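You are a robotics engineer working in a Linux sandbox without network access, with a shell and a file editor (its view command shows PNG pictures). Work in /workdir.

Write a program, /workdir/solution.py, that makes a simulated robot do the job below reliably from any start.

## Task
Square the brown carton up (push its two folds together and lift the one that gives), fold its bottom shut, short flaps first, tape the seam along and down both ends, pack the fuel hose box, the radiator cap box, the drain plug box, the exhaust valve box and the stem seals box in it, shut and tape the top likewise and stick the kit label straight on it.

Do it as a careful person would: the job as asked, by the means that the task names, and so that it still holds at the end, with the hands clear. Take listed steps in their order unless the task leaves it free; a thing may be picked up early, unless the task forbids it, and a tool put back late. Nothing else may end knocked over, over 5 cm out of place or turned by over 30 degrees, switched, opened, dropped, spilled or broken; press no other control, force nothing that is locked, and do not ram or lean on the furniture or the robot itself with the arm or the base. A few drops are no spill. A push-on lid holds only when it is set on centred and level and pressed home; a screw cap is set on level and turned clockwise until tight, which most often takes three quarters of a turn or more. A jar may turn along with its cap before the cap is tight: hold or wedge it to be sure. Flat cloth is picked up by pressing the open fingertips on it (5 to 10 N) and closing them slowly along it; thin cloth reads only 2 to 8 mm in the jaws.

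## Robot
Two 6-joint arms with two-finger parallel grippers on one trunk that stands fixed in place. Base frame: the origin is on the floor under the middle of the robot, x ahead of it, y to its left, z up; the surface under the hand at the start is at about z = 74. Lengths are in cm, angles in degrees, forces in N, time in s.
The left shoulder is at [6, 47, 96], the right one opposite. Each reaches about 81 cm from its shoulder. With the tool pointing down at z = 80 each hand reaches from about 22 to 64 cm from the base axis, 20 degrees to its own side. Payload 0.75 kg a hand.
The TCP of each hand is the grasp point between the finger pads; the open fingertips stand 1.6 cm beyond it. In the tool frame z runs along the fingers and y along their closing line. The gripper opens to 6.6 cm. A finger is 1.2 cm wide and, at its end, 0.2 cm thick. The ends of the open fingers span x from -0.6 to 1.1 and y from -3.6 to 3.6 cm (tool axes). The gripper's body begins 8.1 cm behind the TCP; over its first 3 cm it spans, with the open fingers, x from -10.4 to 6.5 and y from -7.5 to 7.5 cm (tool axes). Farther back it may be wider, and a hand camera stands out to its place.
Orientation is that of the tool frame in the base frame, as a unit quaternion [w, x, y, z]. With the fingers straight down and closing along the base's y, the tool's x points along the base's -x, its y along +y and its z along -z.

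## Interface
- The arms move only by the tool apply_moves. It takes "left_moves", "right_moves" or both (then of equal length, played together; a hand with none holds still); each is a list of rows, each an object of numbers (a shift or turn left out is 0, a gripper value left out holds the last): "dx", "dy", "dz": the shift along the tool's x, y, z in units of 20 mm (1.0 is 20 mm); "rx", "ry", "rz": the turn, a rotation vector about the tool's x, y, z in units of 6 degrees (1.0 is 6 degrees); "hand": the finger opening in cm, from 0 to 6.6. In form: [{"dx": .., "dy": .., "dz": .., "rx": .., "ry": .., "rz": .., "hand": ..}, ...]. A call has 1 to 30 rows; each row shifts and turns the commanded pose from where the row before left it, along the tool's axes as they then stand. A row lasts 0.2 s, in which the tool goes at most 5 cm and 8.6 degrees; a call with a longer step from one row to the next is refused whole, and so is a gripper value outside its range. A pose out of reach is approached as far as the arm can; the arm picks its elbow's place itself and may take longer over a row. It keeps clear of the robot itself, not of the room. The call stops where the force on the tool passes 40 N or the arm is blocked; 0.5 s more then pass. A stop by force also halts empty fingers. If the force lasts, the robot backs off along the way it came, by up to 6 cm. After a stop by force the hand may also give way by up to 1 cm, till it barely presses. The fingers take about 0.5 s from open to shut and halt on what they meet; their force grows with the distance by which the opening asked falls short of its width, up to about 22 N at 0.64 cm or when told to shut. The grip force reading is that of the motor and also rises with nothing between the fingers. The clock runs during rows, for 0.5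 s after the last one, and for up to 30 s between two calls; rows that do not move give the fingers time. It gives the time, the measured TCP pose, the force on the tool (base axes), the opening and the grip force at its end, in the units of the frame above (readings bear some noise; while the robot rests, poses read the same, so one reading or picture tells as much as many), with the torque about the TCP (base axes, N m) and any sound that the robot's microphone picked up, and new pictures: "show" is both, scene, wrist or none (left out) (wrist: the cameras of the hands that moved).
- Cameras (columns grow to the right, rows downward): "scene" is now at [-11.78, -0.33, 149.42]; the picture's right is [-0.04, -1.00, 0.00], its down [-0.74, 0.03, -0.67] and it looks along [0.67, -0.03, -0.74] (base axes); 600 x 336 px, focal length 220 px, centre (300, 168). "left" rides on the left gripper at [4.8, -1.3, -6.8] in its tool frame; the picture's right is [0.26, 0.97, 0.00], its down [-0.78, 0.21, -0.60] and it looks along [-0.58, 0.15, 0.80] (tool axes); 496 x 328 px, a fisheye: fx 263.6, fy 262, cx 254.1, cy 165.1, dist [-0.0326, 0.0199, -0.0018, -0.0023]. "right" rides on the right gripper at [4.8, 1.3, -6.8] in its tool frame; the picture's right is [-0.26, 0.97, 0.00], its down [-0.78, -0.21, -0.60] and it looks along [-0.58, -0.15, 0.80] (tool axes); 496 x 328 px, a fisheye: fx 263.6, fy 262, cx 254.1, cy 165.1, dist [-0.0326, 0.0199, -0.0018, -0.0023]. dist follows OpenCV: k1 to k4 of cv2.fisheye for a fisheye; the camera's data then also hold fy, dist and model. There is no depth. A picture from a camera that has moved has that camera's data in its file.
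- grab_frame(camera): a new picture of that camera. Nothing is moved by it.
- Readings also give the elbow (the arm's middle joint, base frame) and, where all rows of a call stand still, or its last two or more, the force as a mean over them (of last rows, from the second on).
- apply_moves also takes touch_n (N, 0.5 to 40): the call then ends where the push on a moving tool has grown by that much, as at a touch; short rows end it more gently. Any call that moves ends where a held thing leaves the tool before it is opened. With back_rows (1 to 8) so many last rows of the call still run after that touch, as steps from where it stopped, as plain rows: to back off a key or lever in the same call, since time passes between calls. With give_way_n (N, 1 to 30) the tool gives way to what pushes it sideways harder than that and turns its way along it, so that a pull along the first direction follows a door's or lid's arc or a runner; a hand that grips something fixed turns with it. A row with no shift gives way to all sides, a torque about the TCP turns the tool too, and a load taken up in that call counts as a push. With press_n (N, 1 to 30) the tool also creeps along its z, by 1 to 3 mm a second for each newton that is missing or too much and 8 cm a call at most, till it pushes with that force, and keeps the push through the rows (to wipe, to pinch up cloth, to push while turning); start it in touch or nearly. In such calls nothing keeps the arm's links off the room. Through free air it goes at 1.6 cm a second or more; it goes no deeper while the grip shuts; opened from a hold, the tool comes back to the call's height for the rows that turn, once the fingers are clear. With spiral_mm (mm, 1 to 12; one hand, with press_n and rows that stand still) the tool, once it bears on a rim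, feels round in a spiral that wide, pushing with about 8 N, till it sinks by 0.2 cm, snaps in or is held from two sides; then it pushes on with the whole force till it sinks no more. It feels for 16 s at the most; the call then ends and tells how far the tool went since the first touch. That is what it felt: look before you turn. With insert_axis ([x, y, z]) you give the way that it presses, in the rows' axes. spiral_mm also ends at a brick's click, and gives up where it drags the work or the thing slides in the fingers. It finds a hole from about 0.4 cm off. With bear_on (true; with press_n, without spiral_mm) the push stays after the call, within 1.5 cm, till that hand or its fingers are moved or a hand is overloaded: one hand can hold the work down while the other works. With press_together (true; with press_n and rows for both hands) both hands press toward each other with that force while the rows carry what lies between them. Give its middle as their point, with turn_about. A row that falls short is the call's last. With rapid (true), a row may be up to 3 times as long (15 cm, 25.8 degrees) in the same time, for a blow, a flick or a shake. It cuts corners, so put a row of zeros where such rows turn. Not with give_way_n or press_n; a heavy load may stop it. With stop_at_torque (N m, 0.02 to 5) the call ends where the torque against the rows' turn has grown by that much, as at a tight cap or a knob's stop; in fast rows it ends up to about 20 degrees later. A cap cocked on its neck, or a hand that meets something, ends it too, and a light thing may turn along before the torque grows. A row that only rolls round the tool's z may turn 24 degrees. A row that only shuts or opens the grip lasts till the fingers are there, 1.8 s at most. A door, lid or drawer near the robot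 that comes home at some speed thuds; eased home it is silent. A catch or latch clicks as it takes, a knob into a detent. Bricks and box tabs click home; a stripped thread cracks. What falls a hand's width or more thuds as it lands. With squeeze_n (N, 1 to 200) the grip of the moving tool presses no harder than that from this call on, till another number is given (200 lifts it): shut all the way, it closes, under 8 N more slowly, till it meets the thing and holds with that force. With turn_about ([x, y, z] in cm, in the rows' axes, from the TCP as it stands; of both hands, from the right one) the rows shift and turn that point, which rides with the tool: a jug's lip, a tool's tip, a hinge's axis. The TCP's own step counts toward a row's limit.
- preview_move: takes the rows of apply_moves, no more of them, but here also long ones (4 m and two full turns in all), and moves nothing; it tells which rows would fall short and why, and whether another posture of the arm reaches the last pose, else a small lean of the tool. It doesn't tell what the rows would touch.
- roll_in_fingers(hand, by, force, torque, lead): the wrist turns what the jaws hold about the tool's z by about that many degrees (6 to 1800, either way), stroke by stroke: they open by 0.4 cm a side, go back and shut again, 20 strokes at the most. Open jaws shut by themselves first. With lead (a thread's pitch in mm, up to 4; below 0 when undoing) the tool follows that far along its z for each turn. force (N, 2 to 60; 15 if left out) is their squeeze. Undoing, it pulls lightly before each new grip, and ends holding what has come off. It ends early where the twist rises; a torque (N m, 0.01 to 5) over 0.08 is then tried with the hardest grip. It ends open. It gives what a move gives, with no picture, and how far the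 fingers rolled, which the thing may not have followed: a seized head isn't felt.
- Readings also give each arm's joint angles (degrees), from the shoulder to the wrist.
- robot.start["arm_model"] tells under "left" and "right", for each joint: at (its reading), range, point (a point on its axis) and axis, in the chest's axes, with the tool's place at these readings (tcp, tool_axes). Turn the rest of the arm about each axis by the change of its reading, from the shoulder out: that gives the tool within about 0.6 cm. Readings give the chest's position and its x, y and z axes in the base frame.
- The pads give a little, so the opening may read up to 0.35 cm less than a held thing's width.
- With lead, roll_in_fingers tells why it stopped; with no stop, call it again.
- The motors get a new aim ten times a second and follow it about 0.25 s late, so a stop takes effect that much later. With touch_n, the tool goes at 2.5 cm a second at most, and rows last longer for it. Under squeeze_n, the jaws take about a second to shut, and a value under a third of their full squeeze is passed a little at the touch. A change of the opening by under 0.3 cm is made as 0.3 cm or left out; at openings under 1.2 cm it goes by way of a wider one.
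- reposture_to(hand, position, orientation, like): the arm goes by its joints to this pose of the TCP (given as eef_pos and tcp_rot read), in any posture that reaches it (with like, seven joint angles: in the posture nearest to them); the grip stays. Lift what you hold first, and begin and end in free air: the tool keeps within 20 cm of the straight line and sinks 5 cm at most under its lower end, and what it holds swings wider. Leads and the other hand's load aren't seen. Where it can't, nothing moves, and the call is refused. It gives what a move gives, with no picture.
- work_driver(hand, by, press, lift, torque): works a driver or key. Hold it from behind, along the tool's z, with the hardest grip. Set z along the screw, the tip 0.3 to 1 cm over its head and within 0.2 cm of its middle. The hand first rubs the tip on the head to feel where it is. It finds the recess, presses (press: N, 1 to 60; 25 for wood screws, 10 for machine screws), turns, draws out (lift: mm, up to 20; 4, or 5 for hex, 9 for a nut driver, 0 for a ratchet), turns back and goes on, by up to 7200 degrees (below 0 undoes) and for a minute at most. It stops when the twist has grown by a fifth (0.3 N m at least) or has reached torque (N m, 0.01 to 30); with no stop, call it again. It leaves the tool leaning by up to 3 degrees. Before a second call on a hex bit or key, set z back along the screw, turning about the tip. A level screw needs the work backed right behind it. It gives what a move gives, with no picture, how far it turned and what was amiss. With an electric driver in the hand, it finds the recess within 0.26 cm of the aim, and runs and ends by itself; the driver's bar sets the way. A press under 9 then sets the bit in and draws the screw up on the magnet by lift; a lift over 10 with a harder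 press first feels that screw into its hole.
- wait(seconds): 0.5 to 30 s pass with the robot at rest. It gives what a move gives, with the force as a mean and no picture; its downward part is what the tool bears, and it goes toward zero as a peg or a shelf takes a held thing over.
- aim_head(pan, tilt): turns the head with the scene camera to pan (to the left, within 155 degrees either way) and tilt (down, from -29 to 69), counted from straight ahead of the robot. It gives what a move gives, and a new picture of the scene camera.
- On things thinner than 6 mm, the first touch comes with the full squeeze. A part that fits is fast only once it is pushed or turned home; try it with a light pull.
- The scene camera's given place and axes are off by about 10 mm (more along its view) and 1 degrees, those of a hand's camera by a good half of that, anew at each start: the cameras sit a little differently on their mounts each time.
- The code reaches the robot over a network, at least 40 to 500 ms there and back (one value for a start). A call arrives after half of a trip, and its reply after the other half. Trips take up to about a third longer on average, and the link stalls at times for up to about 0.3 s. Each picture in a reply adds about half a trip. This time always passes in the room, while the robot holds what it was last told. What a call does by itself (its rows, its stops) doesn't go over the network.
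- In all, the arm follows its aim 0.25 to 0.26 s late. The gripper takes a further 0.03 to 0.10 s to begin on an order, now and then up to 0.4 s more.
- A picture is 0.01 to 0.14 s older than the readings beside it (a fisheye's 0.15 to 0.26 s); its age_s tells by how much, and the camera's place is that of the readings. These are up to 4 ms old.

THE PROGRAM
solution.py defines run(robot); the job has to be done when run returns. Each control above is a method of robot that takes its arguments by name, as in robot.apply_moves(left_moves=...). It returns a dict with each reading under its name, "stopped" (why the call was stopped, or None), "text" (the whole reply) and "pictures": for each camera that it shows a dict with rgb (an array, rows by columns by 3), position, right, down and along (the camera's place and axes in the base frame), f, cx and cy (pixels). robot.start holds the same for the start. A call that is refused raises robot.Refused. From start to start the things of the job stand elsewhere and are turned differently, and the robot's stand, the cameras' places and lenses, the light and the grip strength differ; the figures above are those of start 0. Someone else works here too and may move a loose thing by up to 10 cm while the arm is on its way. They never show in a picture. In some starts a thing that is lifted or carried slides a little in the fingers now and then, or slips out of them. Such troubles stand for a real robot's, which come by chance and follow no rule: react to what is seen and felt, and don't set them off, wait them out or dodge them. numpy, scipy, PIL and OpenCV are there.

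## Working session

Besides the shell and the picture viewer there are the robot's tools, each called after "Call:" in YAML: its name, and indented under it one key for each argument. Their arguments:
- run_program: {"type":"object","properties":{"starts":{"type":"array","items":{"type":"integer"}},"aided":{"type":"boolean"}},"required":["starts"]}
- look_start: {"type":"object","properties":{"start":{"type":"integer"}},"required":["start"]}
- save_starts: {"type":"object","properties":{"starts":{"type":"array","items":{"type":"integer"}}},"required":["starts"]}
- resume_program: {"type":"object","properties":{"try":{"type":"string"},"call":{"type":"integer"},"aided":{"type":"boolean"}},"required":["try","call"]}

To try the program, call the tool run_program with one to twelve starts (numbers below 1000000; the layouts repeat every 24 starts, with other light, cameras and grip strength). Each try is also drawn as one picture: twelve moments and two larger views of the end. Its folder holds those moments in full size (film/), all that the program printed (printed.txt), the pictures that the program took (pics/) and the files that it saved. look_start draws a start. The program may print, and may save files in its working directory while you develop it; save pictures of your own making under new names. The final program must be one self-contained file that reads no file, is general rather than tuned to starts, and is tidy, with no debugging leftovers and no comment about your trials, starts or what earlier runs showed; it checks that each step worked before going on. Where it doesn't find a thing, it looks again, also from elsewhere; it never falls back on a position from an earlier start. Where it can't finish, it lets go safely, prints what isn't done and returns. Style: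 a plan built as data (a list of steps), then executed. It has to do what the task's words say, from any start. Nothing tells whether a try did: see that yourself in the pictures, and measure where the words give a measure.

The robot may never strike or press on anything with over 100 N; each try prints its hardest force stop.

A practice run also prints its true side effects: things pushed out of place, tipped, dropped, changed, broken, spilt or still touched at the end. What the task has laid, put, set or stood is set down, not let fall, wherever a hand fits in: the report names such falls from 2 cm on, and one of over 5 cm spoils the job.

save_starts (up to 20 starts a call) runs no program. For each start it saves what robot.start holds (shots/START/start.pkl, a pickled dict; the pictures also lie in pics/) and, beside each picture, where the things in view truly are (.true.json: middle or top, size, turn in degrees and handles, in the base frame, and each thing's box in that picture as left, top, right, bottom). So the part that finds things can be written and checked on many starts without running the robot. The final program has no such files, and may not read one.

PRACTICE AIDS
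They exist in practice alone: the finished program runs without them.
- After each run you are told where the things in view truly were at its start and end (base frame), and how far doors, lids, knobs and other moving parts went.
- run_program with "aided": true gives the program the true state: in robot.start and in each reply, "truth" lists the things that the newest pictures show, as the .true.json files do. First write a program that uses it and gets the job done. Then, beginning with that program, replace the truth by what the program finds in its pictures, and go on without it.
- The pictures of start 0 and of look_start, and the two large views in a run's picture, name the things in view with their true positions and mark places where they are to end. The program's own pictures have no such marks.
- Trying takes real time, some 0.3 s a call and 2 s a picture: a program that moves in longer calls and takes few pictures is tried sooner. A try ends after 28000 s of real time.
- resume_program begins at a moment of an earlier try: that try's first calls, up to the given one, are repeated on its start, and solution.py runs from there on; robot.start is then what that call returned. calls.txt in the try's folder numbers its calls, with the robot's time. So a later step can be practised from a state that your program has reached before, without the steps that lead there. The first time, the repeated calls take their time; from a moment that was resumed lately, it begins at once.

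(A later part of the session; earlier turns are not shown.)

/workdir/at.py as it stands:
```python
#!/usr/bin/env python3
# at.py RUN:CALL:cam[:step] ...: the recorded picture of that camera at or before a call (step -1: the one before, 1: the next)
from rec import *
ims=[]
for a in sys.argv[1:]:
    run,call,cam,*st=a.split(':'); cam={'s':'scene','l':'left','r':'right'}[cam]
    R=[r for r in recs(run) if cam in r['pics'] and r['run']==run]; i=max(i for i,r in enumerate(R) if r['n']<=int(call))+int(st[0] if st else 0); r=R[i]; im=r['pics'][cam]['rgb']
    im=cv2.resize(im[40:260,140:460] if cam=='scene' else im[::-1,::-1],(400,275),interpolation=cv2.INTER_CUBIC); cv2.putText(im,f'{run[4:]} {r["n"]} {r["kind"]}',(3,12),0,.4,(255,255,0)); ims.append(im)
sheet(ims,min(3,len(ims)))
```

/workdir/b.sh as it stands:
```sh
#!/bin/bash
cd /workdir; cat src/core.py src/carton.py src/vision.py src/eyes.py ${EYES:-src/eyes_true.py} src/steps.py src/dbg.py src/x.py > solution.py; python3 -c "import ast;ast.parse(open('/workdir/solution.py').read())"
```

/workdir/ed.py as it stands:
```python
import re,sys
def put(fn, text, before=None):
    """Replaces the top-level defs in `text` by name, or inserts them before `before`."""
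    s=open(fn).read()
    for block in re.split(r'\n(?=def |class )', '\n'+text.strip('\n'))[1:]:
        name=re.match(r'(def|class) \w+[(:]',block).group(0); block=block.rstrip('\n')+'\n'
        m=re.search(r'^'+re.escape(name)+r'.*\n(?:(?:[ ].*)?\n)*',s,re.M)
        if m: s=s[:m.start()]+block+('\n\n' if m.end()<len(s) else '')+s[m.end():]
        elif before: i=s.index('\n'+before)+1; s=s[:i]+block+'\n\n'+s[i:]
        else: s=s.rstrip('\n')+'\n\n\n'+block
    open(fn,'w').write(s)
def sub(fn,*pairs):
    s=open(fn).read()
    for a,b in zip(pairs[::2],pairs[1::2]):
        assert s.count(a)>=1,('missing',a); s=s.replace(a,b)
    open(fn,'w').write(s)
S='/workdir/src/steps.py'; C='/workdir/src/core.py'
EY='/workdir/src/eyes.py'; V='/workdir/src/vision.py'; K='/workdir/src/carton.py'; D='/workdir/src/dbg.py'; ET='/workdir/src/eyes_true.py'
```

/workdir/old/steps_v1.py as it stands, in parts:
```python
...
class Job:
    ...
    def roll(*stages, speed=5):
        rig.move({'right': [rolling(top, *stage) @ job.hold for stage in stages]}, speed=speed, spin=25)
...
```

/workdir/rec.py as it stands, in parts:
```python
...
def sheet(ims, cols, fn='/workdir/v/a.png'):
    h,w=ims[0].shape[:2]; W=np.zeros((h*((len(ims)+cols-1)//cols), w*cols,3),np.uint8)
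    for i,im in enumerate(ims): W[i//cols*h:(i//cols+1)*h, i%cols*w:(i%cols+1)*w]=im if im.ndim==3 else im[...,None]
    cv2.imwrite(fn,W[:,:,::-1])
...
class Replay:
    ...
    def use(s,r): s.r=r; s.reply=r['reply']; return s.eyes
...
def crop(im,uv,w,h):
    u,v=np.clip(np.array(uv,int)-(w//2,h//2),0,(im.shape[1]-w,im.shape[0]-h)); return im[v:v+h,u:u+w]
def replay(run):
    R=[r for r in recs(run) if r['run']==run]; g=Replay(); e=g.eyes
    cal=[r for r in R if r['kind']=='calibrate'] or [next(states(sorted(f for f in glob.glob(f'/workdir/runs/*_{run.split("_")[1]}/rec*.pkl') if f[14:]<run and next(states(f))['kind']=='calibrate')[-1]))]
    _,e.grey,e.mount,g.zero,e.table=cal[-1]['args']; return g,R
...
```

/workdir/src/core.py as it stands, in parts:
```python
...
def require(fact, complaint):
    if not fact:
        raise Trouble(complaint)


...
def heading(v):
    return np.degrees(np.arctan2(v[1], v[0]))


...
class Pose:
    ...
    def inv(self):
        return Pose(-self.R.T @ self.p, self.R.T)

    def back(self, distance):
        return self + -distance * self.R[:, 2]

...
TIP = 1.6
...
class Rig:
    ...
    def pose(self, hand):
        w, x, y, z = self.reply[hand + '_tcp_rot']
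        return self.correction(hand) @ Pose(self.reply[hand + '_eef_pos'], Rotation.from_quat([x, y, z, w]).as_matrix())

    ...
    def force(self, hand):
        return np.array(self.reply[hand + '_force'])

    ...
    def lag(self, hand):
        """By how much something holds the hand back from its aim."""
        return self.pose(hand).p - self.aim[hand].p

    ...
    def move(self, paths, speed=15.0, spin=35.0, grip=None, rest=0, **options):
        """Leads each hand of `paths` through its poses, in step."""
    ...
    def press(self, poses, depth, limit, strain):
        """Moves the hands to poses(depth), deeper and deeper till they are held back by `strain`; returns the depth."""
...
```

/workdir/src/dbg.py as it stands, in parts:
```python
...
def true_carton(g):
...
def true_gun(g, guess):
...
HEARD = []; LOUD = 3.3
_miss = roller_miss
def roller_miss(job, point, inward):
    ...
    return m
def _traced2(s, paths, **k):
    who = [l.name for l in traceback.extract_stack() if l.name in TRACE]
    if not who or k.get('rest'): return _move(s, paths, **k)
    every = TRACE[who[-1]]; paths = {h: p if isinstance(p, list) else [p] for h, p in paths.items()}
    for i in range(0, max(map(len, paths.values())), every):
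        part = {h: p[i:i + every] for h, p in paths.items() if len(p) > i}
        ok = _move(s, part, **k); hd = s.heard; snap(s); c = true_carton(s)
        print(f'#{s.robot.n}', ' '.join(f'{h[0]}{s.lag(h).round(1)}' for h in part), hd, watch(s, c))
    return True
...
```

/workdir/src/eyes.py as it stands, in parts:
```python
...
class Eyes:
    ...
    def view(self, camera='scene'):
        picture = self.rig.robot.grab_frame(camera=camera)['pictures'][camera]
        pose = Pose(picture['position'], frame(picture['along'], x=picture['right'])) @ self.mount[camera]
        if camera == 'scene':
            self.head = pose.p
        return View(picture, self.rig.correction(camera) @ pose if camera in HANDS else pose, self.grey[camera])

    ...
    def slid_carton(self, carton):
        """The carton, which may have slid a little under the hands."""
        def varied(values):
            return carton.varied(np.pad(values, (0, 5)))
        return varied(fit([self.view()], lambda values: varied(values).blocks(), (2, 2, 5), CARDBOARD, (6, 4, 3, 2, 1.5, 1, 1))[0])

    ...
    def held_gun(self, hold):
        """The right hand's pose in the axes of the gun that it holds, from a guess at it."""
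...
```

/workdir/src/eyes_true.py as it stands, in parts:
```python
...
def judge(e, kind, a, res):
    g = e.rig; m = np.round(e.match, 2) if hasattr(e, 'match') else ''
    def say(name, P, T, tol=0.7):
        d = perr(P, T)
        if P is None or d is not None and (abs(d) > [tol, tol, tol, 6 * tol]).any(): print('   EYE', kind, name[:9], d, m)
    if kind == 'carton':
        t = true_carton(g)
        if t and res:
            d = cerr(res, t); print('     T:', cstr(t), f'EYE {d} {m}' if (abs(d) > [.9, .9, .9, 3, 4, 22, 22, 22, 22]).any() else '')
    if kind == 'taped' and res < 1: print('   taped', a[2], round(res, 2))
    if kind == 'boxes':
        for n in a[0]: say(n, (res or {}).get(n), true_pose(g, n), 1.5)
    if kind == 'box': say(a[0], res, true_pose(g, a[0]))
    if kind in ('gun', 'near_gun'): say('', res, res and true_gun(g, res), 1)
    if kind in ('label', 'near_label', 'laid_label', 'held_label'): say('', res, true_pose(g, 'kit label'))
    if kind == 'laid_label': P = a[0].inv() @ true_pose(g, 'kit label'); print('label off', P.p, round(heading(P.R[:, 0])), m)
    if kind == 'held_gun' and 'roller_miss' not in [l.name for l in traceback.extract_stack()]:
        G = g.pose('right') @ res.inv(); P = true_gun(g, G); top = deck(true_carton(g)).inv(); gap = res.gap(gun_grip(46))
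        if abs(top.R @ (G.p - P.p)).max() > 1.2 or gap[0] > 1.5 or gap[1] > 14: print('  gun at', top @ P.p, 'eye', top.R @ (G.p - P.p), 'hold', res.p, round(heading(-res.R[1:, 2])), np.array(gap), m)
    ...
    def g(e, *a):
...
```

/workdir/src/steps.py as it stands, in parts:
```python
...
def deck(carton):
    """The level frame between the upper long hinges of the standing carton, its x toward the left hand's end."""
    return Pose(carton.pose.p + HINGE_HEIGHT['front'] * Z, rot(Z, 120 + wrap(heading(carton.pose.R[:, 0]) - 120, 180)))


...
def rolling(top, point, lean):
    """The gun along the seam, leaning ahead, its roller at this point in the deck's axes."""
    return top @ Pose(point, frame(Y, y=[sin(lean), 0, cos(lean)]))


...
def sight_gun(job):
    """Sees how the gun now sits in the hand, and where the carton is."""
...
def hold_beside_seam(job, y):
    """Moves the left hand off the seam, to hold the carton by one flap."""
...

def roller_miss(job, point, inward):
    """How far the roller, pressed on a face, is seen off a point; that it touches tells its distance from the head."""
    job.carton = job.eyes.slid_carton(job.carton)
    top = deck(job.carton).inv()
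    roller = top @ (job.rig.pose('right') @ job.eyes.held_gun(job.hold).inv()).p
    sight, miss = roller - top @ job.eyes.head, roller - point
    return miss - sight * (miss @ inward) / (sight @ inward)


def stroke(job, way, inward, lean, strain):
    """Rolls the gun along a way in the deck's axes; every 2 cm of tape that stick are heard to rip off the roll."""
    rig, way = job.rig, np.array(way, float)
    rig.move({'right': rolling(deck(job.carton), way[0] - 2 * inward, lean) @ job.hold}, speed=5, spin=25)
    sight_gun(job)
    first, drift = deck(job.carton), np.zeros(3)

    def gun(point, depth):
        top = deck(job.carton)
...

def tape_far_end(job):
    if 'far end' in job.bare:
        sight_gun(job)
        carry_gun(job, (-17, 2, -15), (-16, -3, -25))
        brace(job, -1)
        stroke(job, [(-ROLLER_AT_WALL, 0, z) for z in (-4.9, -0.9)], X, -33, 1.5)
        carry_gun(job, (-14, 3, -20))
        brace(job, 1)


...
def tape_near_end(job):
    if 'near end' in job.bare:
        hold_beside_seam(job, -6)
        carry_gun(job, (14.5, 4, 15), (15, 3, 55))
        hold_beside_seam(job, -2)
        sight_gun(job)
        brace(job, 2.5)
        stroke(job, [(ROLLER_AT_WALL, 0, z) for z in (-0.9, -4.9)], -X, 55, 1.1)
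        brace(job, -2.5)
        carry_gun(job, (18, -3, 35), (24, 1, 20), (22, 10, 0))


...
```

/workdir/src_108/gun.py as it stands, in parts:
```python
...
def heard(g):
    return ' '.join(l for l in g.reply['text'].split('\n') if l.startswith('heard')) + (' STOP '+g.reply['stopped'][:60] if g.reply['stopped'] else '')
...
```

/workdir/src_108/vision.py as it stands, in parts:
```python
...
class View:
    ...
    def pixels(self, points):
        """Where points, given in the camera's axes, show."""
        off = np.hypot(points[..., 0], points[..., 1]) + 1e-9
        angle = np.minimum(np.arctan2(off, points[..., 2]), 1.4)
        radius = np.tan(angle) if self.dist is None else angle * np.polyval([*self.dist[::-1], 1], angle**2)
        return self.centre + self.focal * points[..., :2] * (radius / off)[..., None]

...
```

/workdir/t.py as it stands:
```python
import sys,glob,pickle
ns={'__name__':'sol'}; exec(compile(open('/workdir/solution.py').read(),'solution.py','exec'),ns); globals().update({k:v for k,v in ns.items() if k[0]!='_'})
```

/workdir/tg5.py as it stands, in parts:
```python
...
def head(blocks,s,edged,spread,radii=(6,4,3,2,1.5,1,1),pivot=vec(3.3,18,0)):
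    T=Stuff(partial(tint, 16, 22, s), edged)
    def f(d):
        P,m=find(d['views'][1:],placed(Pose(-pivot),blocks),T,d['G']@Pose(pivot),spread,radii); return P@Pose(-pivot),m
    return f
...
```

View /workdir/v/a.png

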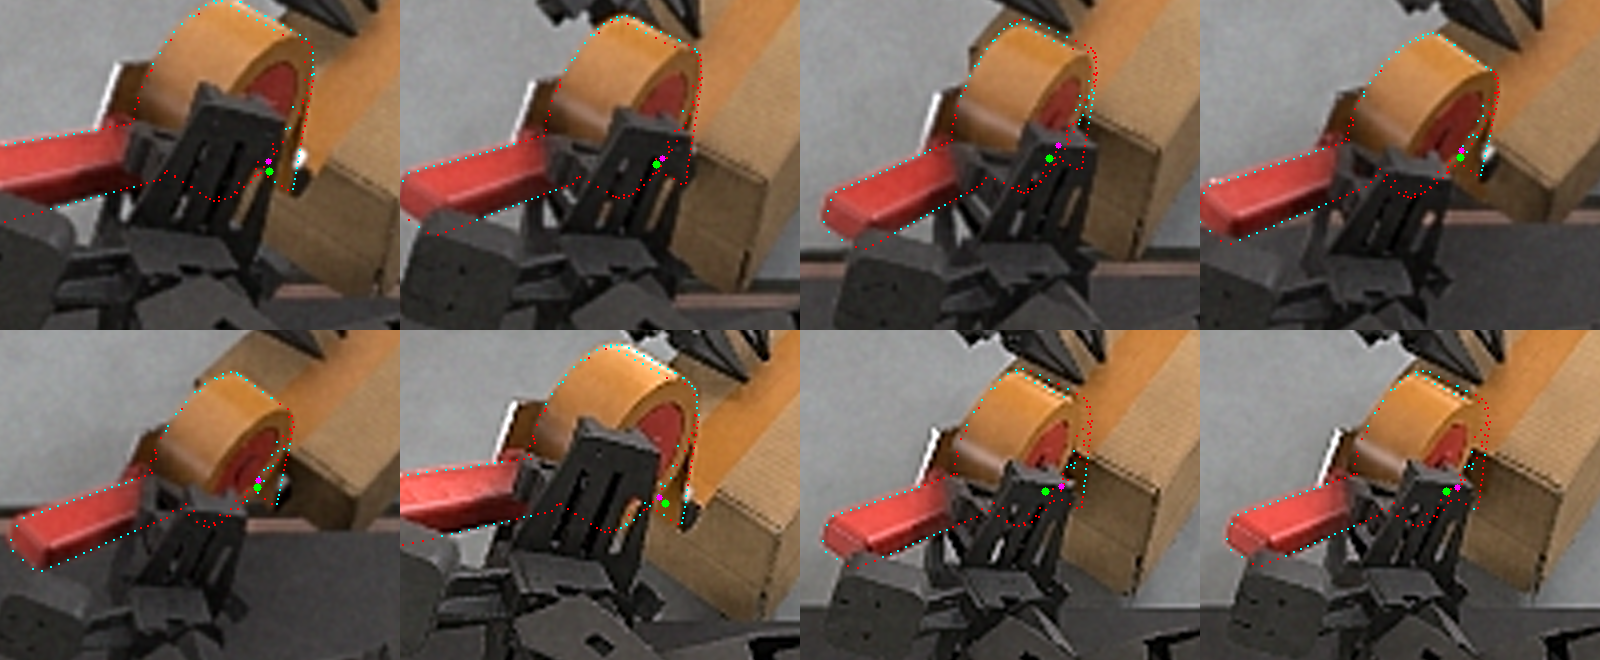

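```bash
cd /workdir && cat > e.py <<'E'
from ed import *
put(S,'''
def sight_roller(job, point, inward):
    """Where the roller is that presses on the face through a point; that it touches tells its distance from the head."""
    job.carton = job.eyes.slid_carton(job.carton)
    top = deck(job.carton)
    roller = (job.rig.pose('right') @ job.eyes.held_gun(job.hold).inv()).p
    sight, normal = roller - job.eyes.head, top.R @ inward
    return roller + sight * ((top @ point - roller) @ normal) / (sight @ normal)


def stroke(job, way, inward, lean, strain):
    """Rolls the gun along a way in the deck's axes; every 2 cm of tape that stick are heard to rip off the roll."""
    rig, way = job.rig, np.array(way, float)
    rig.move({'right': rolling(deck(job.carton), way[0] - 2 * inward, lean) @ job.hold}, speed=5, spin=25)
    sight_gun(job)
    first, drift = deck(job.carton), np.zeros(3)

    def gun(point, depth):
        top = deck(job.carton)
        return {'right': rolling(top, point - drift + inward * (depth + inward @ (top.inv() @ first.p)), lean) @ job.hold}

    def miss(point):
        off = deck(job.carton).inv() @ sight_roller(job, point, inward) - point
        return np.clip(off - inward * (off @ inward), -1.5, 1.5)
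    for _ in range(3):
        rig.move(gun(way[0], -1.2), speed=5, spin=25)
        depth = rig.press(partial(gun, way[0]), 1, 4, strain)
        off = miss(way[0])
        drift += off
        if abs(off @ Y) < 0.8:
            break
    for leg, (start, end) in enumerate(zip(way, way[1:])):
        if leg:
            hold_beside_seam(job, -6)
        for harder in (0, 0.3, 0.6):
            if harder:
                rig.move(gun(start, depth + harder), speed=3)
            if harder or leg:
                drift += 0.6 * miss(start)
            rig.move(gun(start, depth + harder), speed=3)
            rig.move(gun(end, depth + harder), speed=1.6)
            rips = rig.heard.count('rip')
            if rips >= round(np.linalg.norm(end - start) / 2):
                break
        require(rips, 'the tape does not stick')
    rig.move(gun(way[-1], -1.5), speed=5)
''','def tape_far_end')
s=open(S).read(); a=s.index('def roller_miss'); b=s.index('def stroke'); s=s[:a]+s[b:]; open(S,'w').write(s)
sub(S,"for z in (-0.9, -4.9)], -X","for z in (-0.4, -4.6)], -X")
s=open(D).read()
a=s.index("_miss = roller_miss"); b=s.index("def _traced2")
s=s[:a]+'''_sight = sight_roller
def roller_text(job):
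    s = job.rig; c = true_carton(s); Q = deck(c).inv() @ true_gun(s, s.pose('right') @ job.hold.inv())
    return Q.p, deck(c), f'ln{heading((Q.R[2, 1], Q.R[0, 1])):.0f} c{(c.pose.p - job.bench.p) @ job.bench.R[:, :2]}'
def sight_roller(job, point, inward):
    m = _sight(job, point, inward); s = job.rig; k = [i for i in range(3) if not inward[i]]; est = deck(job.carton).inv() @ m; t = 'est %s' % est[k]
    if getattr(s.robot, 'truth', None): p, top, t = roller_text(job); t = f'{p} e{(est - p)[k]} {t}'
    HEARD.append(f' {t} lag %.1f ' % -(s.lag('right') @ deck(job.carton).R @ inward))
    return m
_stroke = stroke
def stroke(job, *a):
    try: _stroke(job, *a)
    finally: print('  tape', ''.join(HEARD)); HEARD.clear()
'''+s[b:]
open(D,'w').write(s)
sub(ET,"'roller_miss'","'sight_roller'")
open('src/x.py','w').write('''
UNTIL = '3 tear'
TRACE = {'tape_near_end': 9}
def watch(g, c):
    job = g.robot.job; p, top, t = roller_text(job); R = top.R
    return f'| roller {p} {t} tilt {np.degrees(np.arccos(-c.pose.R[2,2])):.1f} Ltip {top.inv() @ g.pose("left").back(-TIP).p} lagL {g.lag("left") @ R} FL {(g.force("left") @ R).round()} lagR {g.lag("right") @ R} FR {(g.force("right") @ R).round()}'
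''')
E
python3 e.py && ./b.sh && grep '^@' runs/109_start2/printed.txt | sed -n '8,16p'
```

```text
@166 t354 3 fold_short_flaps
@170 t364 3 push_long_flaps
@176 t379 3 hold_seam
@183 t404 3 take_gun
@208 t429 3 tape_far_end
@237 t472 3 tape_along_seam
@276 t522 3 tape_near_end
@280 t532 3 tear_tape_off
@288 t554 3 lay_gun_down
```

Call:
resume_program:
  try: "runs/109_start2"
  call: 237
  aided: true

```text
start 2: the program ran to its end; ended at 1225 s after 415 calls; force stops 0; side effects: none; picture: runs/110_start2/film.png
truly, at the start (base frame, cm): brown carton middle [47.2, 3.3, 74.2], turned -96.0 degrees; fuel hose box middle [49.7, 32.6, 76.0], turned -1.0 degrees; brown carton inside top [42.7, 3.8, 82.8], turned -96.0 degrees; radiator cap box middle [42.2, 21.4, 76.0], turned -96.0 degrees; drain plug box middle [32.1, 23.6, 75.3], turned -151.0 degrees; exhaust valve box middle [61.5, 33.3, 75.4], turned -142.0 degrees; stem seals box middle [51.0, 25.0, 75.1], turned 68.0 degrees; kit label middle [58.5, -45.5, 81.5], turned -90.0 degrees; brown carton back bottom flap middle [36.0, -12.6, 75.2], turned to 0.0 degrees (shut 90.0, open 0.0); brown carton back wall middle [45.3, -13.6, 75.2], turned to 178.0 degrees (shut 90.0, open 0.0); brown carton front bottom flap middle [37.8, 4.3, 74.2], turned to 0.0 degrees (shut 90.0, open 0.0); brown carton left bottom flap middle [38.6, 7.8, 74.9], turned to 0.0 degrees (shut 90.0, open 0.0); brown carton left wall middle [47.5, 6.8, 74.9], turned to 2.0 degrees (shut 90.0, open 0.0); brown carton back top flap middle [54.6, -14.6, 75.2], turned to 0.0 degrees (shut 90.0, open 0.0); brown carton left top flap middle [56.5, 5.8, 74.9], turned to 0.0 degrees (shut 90.0, open 0.0);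 brown carton front top flap middle [56.5, 2.2, 74.2], turned to 0.0 degrees (shut 90.0, open 0.0)
truly, at the end (base frame, cm): brown carton middle [40.8, -1.0, 79.2], turned -43.0 degrees; fuel hose box middle [33.3, -7.6, 76.5], turned 49.0 degrees; brown carton inside top [34.9, -7.4, 74.8], turned -43.0 degrees; radiator cap box middle [28.5, -3.7, 79.3], turned -134.0 degrees; drain plug box middle [28.8, -3.6, 76.0], turned -132.0 degrees; exhaust valve box middle [36.4, -10.4, 76.0], turned -132.0 degrees; stem seals box middle [33.4, -8.0, 79.6], turned 47.0 degrees; kit label middle [31.7, -10.5, 84.5], turned -132.0 degrees; red tape gun middle [35.4, -44.2, 76.9], turned 91.0 degrees; brown carton back top flap middle [32.2, -10.9, 84.3], turned to 90.1 degrees (shut 90.0, open 0.0); brown carton right top flap middle [40.7, -13.0, 83.5], turned to 95.2 degrees (shut 90.0, open 0.0); brown carton back wall middle [29.3, -14.0, 79.2], turned to 91.8 degrees (shut 90.0, open 0.0); brown carton right wall middle [43.9, -15.9, 79.2], turned to 88.2 degrees (shut 90.0, open 0.0); brown carton front top flap middle [37.9, -4.2, 84.3], turned to 90.2 degrees (shut 90.0, open 0.0); brown carton right bottom flap middle [40.7, -13.0, 74.5], turned to 89.7 degrees (shut 90.0, open 0.0); brown carton back bottom flap middle [32.2, -10.9, 74.2], turned to 90.0 degrees (shut 90.0, open 0.0)
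truly, parts that move: brown carton back bottom flap turns from 90 (shut) to 0 (open) degrees: 0 at the start, -6.1 to 90.5 on the way, 90 at the end; brown carton back wall turns from 90 (shut) to 0 (open) degrees: 178 at the start, 70.6 to 178 on the way, 91.8 at the end; brown carton front bottom flap turns from 90 (shut) to 0 (open) degrees: 0 at the start, -1.5 to 90.6 on the way, 90 at the end; brown carton left bottom flap turns from 90 (shut) to 0 (open) degrees: 0 at the start, -10.9 to 165.3 on the way, 89.7 at the end; brown carton left wall turns from 90 (shut) to 0 (open) degrees: 2 at the start, 2 to 109.4 on the way, 88.2 at the end; brown carton back top flap turns from 90 (shut) to 0 (open) degrees: 0 at the start, -58.4 to 90.4 on the way, 90.1 at the end; brown carton left top flap turns from 90 (shut) to 0 (open) degrees: 0 at the start, -62.5 to 95.7 on the way, 89.9 at the end; brown carton front top flap turns from 90 (shut) to 0 (open) degrees: 0 at the start, -54.7 to 90.3 on the way, 90.2 at the end
```

```bash
cd /workdir && sed 's/  */ /g; s/\[ /[/g' runs/110_start2/printed.txt | head -42 | cut -c1-230; ls runs | tail -2
```

```text
resumed 0.10999999999998655 (237, 13) ../109_start2/state3.pkl
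#239 r[-0. 0. 0.1] | roller [16.4 1. 2.5] ln50 c[-0.8 0.1] tilt 0.0 Ltip [-0.7 -5.3 0.8] lagL [-0.2 0.6 2.5] FL [-3. -0. 17.] lagR [0. -0. 0.1] FR [-6. 5. -6.]
#241 l[0.1 -0. 0.1] | roller [16.4 0.5 2.5] ln50 c[-0.8 0.6] tilt 0.1 Ltip [-0.5 -2.6 3.1] lagL [-0.1 -0. 0.1] FL [11. -2. -0.] lagR [0. -0. 0.1] FR [-6. 4. -6.]
#243 l[-0.2 -0.1 1.7] | roller [16.4 0.5 2.5] ln50 c[-0.8 0.6] tilt 0.1 Ltip [-0.4 -2.4 0.8] lagL [0.1 0.2 1.7] FL [8. -2. 11.] lagR [0.1 -0. 0.1] FR [-5. 4. -6.]
#245 l[-0.1 -0.5 2.5] | roller [16.4 0.5 2.5] ln50 c[-0.8 0.6] tilt 0.1 Ltip [-0.6 -2.1 0.7] lagL [-0.2 0.4 2.5] FL [-9. 1. 20.] lagR [0.1 -0. 0.1] FR [-6. 4. -5.]
#250 l[0.1 -0.3 2.6] | roller [16.4 0.4 2.5] ln50 c[-0.8 0.6] tilt 0.1 Ltip [1.8 -2.4 0.8] lagL [-0.3 0.2 2.6] FL [-8. 1. 10.] lagR [0.1 -0. 0.1] FR [-6. 4. -4.]
#252 r[0.1 -0.1 -0.2] | roller [15.8 1.1 -1.1] ln54 c[-0.8 0.6] tilt 0.1 Ltip [1.8 -2.4 0.8] lagL [-0.2 0.2 2.6] FL [-9. 1. 10.] lagR [-0.2 0.1 -0.2] FR [1. -0. -3.]
#257 r[0. -0.1 -0.3] | roller [14.7 0.7 -0.9] ln55 c[-0.8 0.6] tilt 0.1 Ltip [1.8 -2.4 0.8] lagL [-0.2 0.2 2.6] FL [-9. 1. 10.] lagR [-0.1 0.1 -0.3] FR [6. -5. -5.]
#259 r[-0.6 0.1 -0.1] heard: rip | roller [13.8 0.7 -1.4] ln53 c[-0.8 0.6] tilt 0.1 Ltip [1.8 -2.4 0.8] lagL [-0.2 0.2 2.6] FL [-8. 2. 10.] lagR [0.5 0.3 -0.1] FR [10. -4. -4.]
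#261 r[-0.5 0.1 -0.2] | roller [13.5 0.5 -1.3] ln53 c[-1.5 0.5] tilt 0.1 Ltip [2.5 -2.3 0.8] lagL [-0.2 0.2 2.6] FL [-8. 0. 11.] lagR [0.5 0.3 -0.2] FR [9. -5. -5.]
#263 r[-0.6 0.1 -0.1] | roller [13.5 0.4 -1.2] ln53 c[-2.2 0.3] tilt 0.1 Ltip [3.1 -2.3 0.8] lagL [-0.2 0.2 2.6] FL [-8. 1. 10.] lagR [0.5 0.3 -0.1] FR [9. -5. -5.]
#265 r[-0.5 0.1 -0.1] | roller [13.6 0.3 -1.4] ln53 c[-2.9 0.2] tilt 0.1 Ltip [3.9 -2.3 0.8] lagL [-0.2 0.2 2.6] FL [-7. 1. 10.] lagR [0.5 0.2 -0.1] FR [8. -5. -5.]
#267 r[-0.6 0.1 -0. ] | roller [13.6 0.4 -1.3] ln53 c[-3.6 0. ] tilt 0.1 Ltip [4.5 -2.3 0.8] lagL [-0.2 0.2 2.6] FL [-7. 1. 10.] lagR [0.5 0.3 -0. ] FR [8. -5. -4.]
#269 r[-0.7 0.1 -0. ] | roller [13.6 0.3 -1.4] ln53 c[-3.6 0. ] tilt 0.1 Ltip [4.5 -2.3 0.8] lagL [-0.2 0.2 2.6] FL [-7. 2. 10.] lagR [0.6 0.3 -0. ] FR [8. -5. -5.]
#274 r[0. -0.1 0.2] | roller [18.1 -0.2 -0.7] ln53 c[-3.6 0. ] tilt 0.1 Ltip [4.5 -2.3 0.8] lagL [-0.2 0.2 2.6] FL [-8. 2. 9.] lagR [-0.1 0. 0.2] FR [-5. 4. -6.]
#276 r[0.1 -0.2 -0.1] | roller [15.4 0.1 -0.8] ln55 c[-3.6 0. ] tilt 0.1 Ltip [4.5 -2.3 0.8] lagL [-0.2 0.2 2.6] FL [-8. 1. 11.] lagR [-0.2 0.1 -0.1] FR [5. -4. -4.]
#278 r[-0. -0.1 -0.1] | roller [14.4 0.1 -0.9] ln54 c[-3.6 0. ] tilt 0.1 Ltip [4.5 -2.3 0.8] lagL [-0.2 0.2 2.6] FL [-8. 1. 10.] lagR [-0.1 0.1 -0.1] FR [5. -5. -5.]
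#280 r[-0.3 -0.1 -0.1] | roller [13.6 0. -1.1] ln54 c[-3.6 0. ] tilt 0.1 Ltip [4.5 -2.3 0.8] lagL [-0.2 0.2 2.6] FL [-7. 2. 10.] lagR [0.2 0.2 -0.1] FR [7. -4. -5.]
#282 r[-0.6 0. -0. ] | roller [13.5 -0. -1.1] ln53 c[-3.6 0. ] tilt 0.1 Ltip [4.5 -2.3 0.8] lagL [-0.2 0.2 2.6] FL [-7. 2. 10.] lagR [0.5 0.3 -0. ] FR [9. -4. -4.]
#287 r[-0.5 0.2 -0.1] | roller [13.5 -0.2 -0.5] ln53 c[-3.6 0. ] tilt 0.1 Ltip [4.5 -2.3 0.8] lagL [-0.2 0.2 2.6] FL [-8. 1. 10.] lagR [0.6 0.1 -0.1] FR [3. -1. -8.]
#289 r[-0.5 0.1 0.1] heard: rip | roller [13.6 -0.1 -4.7] ln53 c[-3.7 0.1] tilt 0.1 Ltip [4.6 -2.3 0.8] lagL [-0.2 0.2 2.6] FL [-8. 2. 10.] lagR [0.5 0.2 0.1] FR [4. -1. -2.]
#291 r[-0.5 0.3 0.1] | roller [13.6 -0.5 -0.7] ln52 c[-3.7 0.1] tilt 0.1 Ltip [4.6 -2.3 0.8] lagL [-0.2 0.2 2.6] FL [-8. 1. 10.] lagR [0.5 0. 0.1] FR [4. -1. -8.]
#296 r[-0.2 0.1 -0. ] | roller [13.5 -0. -0.6] ln53 c[-4.1 -0. ] tilt 0.1 Ltip [5. -2.4 0.8] lagL [-0.2 0.2 2.6] FL [-7. 2. 11.] lagR [0.2 0.1 -0. ] FR [7. -6. -5.]
#298 r[-0.4 0.1 -0. ] heard: rip | roller [13.4 -0.1 -4.5] ln53 c[-4.1 0. ] tilt 0.1 Ltip [5. -2.5 0.8] lagL [-0.2 0.2 2.6] FL [-7. 1. 11.] lagR [0.3 0.1 -0. ] FR [4. -1. -2.]
#300 r[-0.3 0.3 0.2] | roller [13.6 -0.4 -0.4] ln52 c[-4.1 0. ] tilt 0.1 Ltip [5. -2.5 0.8] lagL [-0.2 0.2 2.6] FL [-8. 0. 11.] lagR [0.4 -0.1 0.2] FR [3. -1. -8.]
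#305 r[-0.3 0.2 0. ] | roller [13.7 -0. -0.7] ln53 c[-4.5 -0.1] tilt 0.1 Ltip [5.4 -2.5 0.8] lagL [-0.2 0.2 2.6] FL [-6. 2. 9.] lagR [0.3 0. 0. ] FR [7. -5. -4.]
#307 r[-0.4 0.1 -0. ] | roller [13.6 -0.1 -4.9] ln53 c[-4.5 -0.1] tilt 0.1 Ltip [5.4 -2.5 0.8] lagL [-0.2 0.2 2.6] FL [-7. 1. 9.] lagR [0.4 0.1 -0. ] FR [3. -1. -2.]
 tape r [13.6 0.3 -1.4] e[-0. 0.8] ln53 c[-3.6 0. ] lag 0.6 [13.5 -0. -1.1] e[-0.1 0.2] ln53 c[-3.6 0. ] lag 0.6 |r| [13.6 -0.5 -0.7] e[-0. 0.1] ln52 c[-3.7 0.1] lag 0.5 |r| [13.6 -0.4 -0.4] e[0.1 0.4] ln52 c[-4.1 0. ] lag 0.4 |
TROUBLE tape_near_end:1388 stroke:1875 stroke:1353 the tape does not stick
 unwind:313 r e [0.2 -0.1 0.1] F [2 0 -7] w2.2 heard: snap 
 T: p [39.1 -11.1 87.6] yaw 149 tilt 180 sq 88 B[f90 b90 l96] T[] 
 T: p [39.1 -11.1 87.6] yaw 149 tilt 180 sq 88 B[f90 b90 l96] T[] 
@333 t600 withdrawn
 T: p [39.1 -11.1 87.6] yaw 149 tilt 180 sq 88 B[f90 r95 b90 l96] T[] 
 T: p [35.7 -5.1 82.9] yaw 139 tilt 90 sq 88 B[r93 b90] T[b17] 
@346 t633 4 roll_over
 T: p [35.7 -5.1 82.9] yaw 139 tilt 90 sq 88 B[r93 b90 l94] T[b17] 
 T: p [34.9 -3.2 79.2] yaw 136 tilt 0 sq 88 B[l92] T[b17] 
@356 t659 4 roll_over
 T: p [34.9 -3.2 79.2] yaw 136 tilt 0 sq 88 B[b90] T[b17] 
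 T: p [34.7 -3.2 79.2] yaw 137 tilt 0 sq 88 B[] T[f-25 b-27] 
@361 t673 4 spread_flaps long
109_start7
110_start2
```

```bash
cd /workdir && ./at.py 110_start2:246:s 110_start2:251:s 110_start2:268:s 110_start2:306:s; grep -E "tape |label|TROU|taped" runs/110_start2/printed.txt | sed 's/  */ /g; s/\[ /[/g' | grep -v '^#' | tail -12 | cut -c1-330
```

```text
 tape r [13.6 0.3 -1.4] e[-0. 0.8] ln53 c[-3.6 0. ] lag 0.6 [13.5 -0. -1.1] e[-0.1 0.2] ln53 c[-3.6 0. ] lag 0.6 |r| [13.6 -0.5 -0.7] e[-0. 0.1] ln52 c[-3.7 0.1] lag 0.5 |r| [13.6 -0.4 -0.4] e[0.1 0.4] ln52 c[-4.1 0. ] lag 0.4 |
TROUBLE tape_near_end:1388 stroke:1875 stroke:1353 the tape does not stick
 tape rSr [-13.7 0.6 -5.6] e[-0.1 -0.5] ln-25 c[-0.1 0.1] lag 1.5 Sr|rr
 tape r [-10.1 -0.1 1.4] e[-0. 0.1] ln6 c[0.6 -0.1] lag 1.5 |rrrr [-2.5 0.4 1.4] e[-0.2 -0. ] ln4 c[0.7 -0. ] lag 1.4 |rrr [3.2 -0.1 1.4] e[-0.3 -0.3] ln4 c[0.7 -0. ] lag 1.4 |rrrr
 tape r [13.6 1. -0.8] e[-0.5 0.1] ln53 c[0.7 -0. ] lag 1.0 |rrSr
@623 t1168 11 take_label
label off [-0.1 0.4 0. ] 0 0.68
@635 t1202 11 lay_label
label off [-0.1 -0.4 -0.4] 1 0.98
label off [-0.1 -0.5 -0.4] 1 0.99
@652 t1223 12 press_labelTraceback (most recent call last):
  File "/workdir/./at.py", line 7, in <module>
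    R=[r for r in recs(run) if cam in r['pics'] and r['run']==run]; i=max(i for i,r in enumerate(R) if r['n']<=int(call))+int(st[0] if st else 0); r=R[i]; im=r['pics'][cam]['rgb']
                                                                      ~~~^^^^^^^^^^^^^^^^^^^^^^^^^^^^^^^^^^^^^^^^^^^^^^^^
ValueError: max() iterable argument is empty
```

View /workdir/v/a.png

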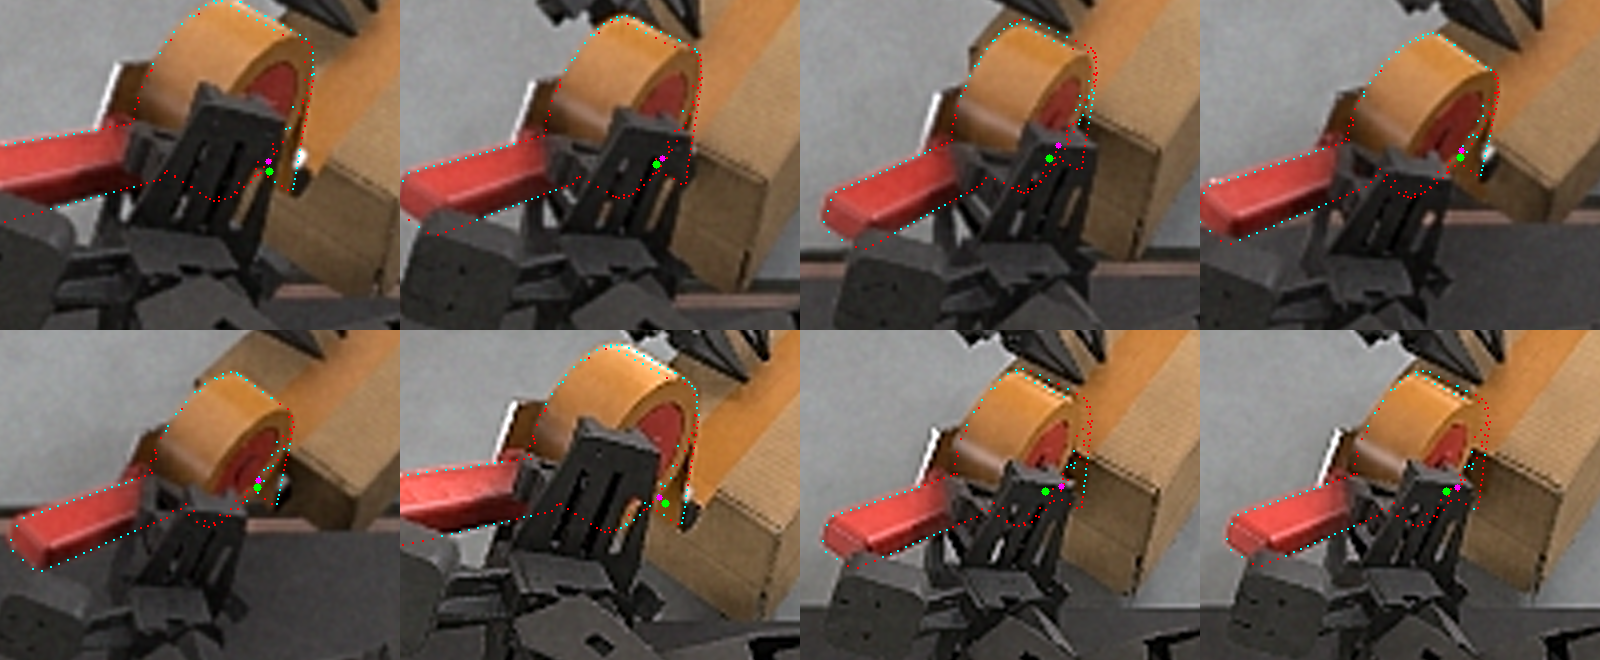

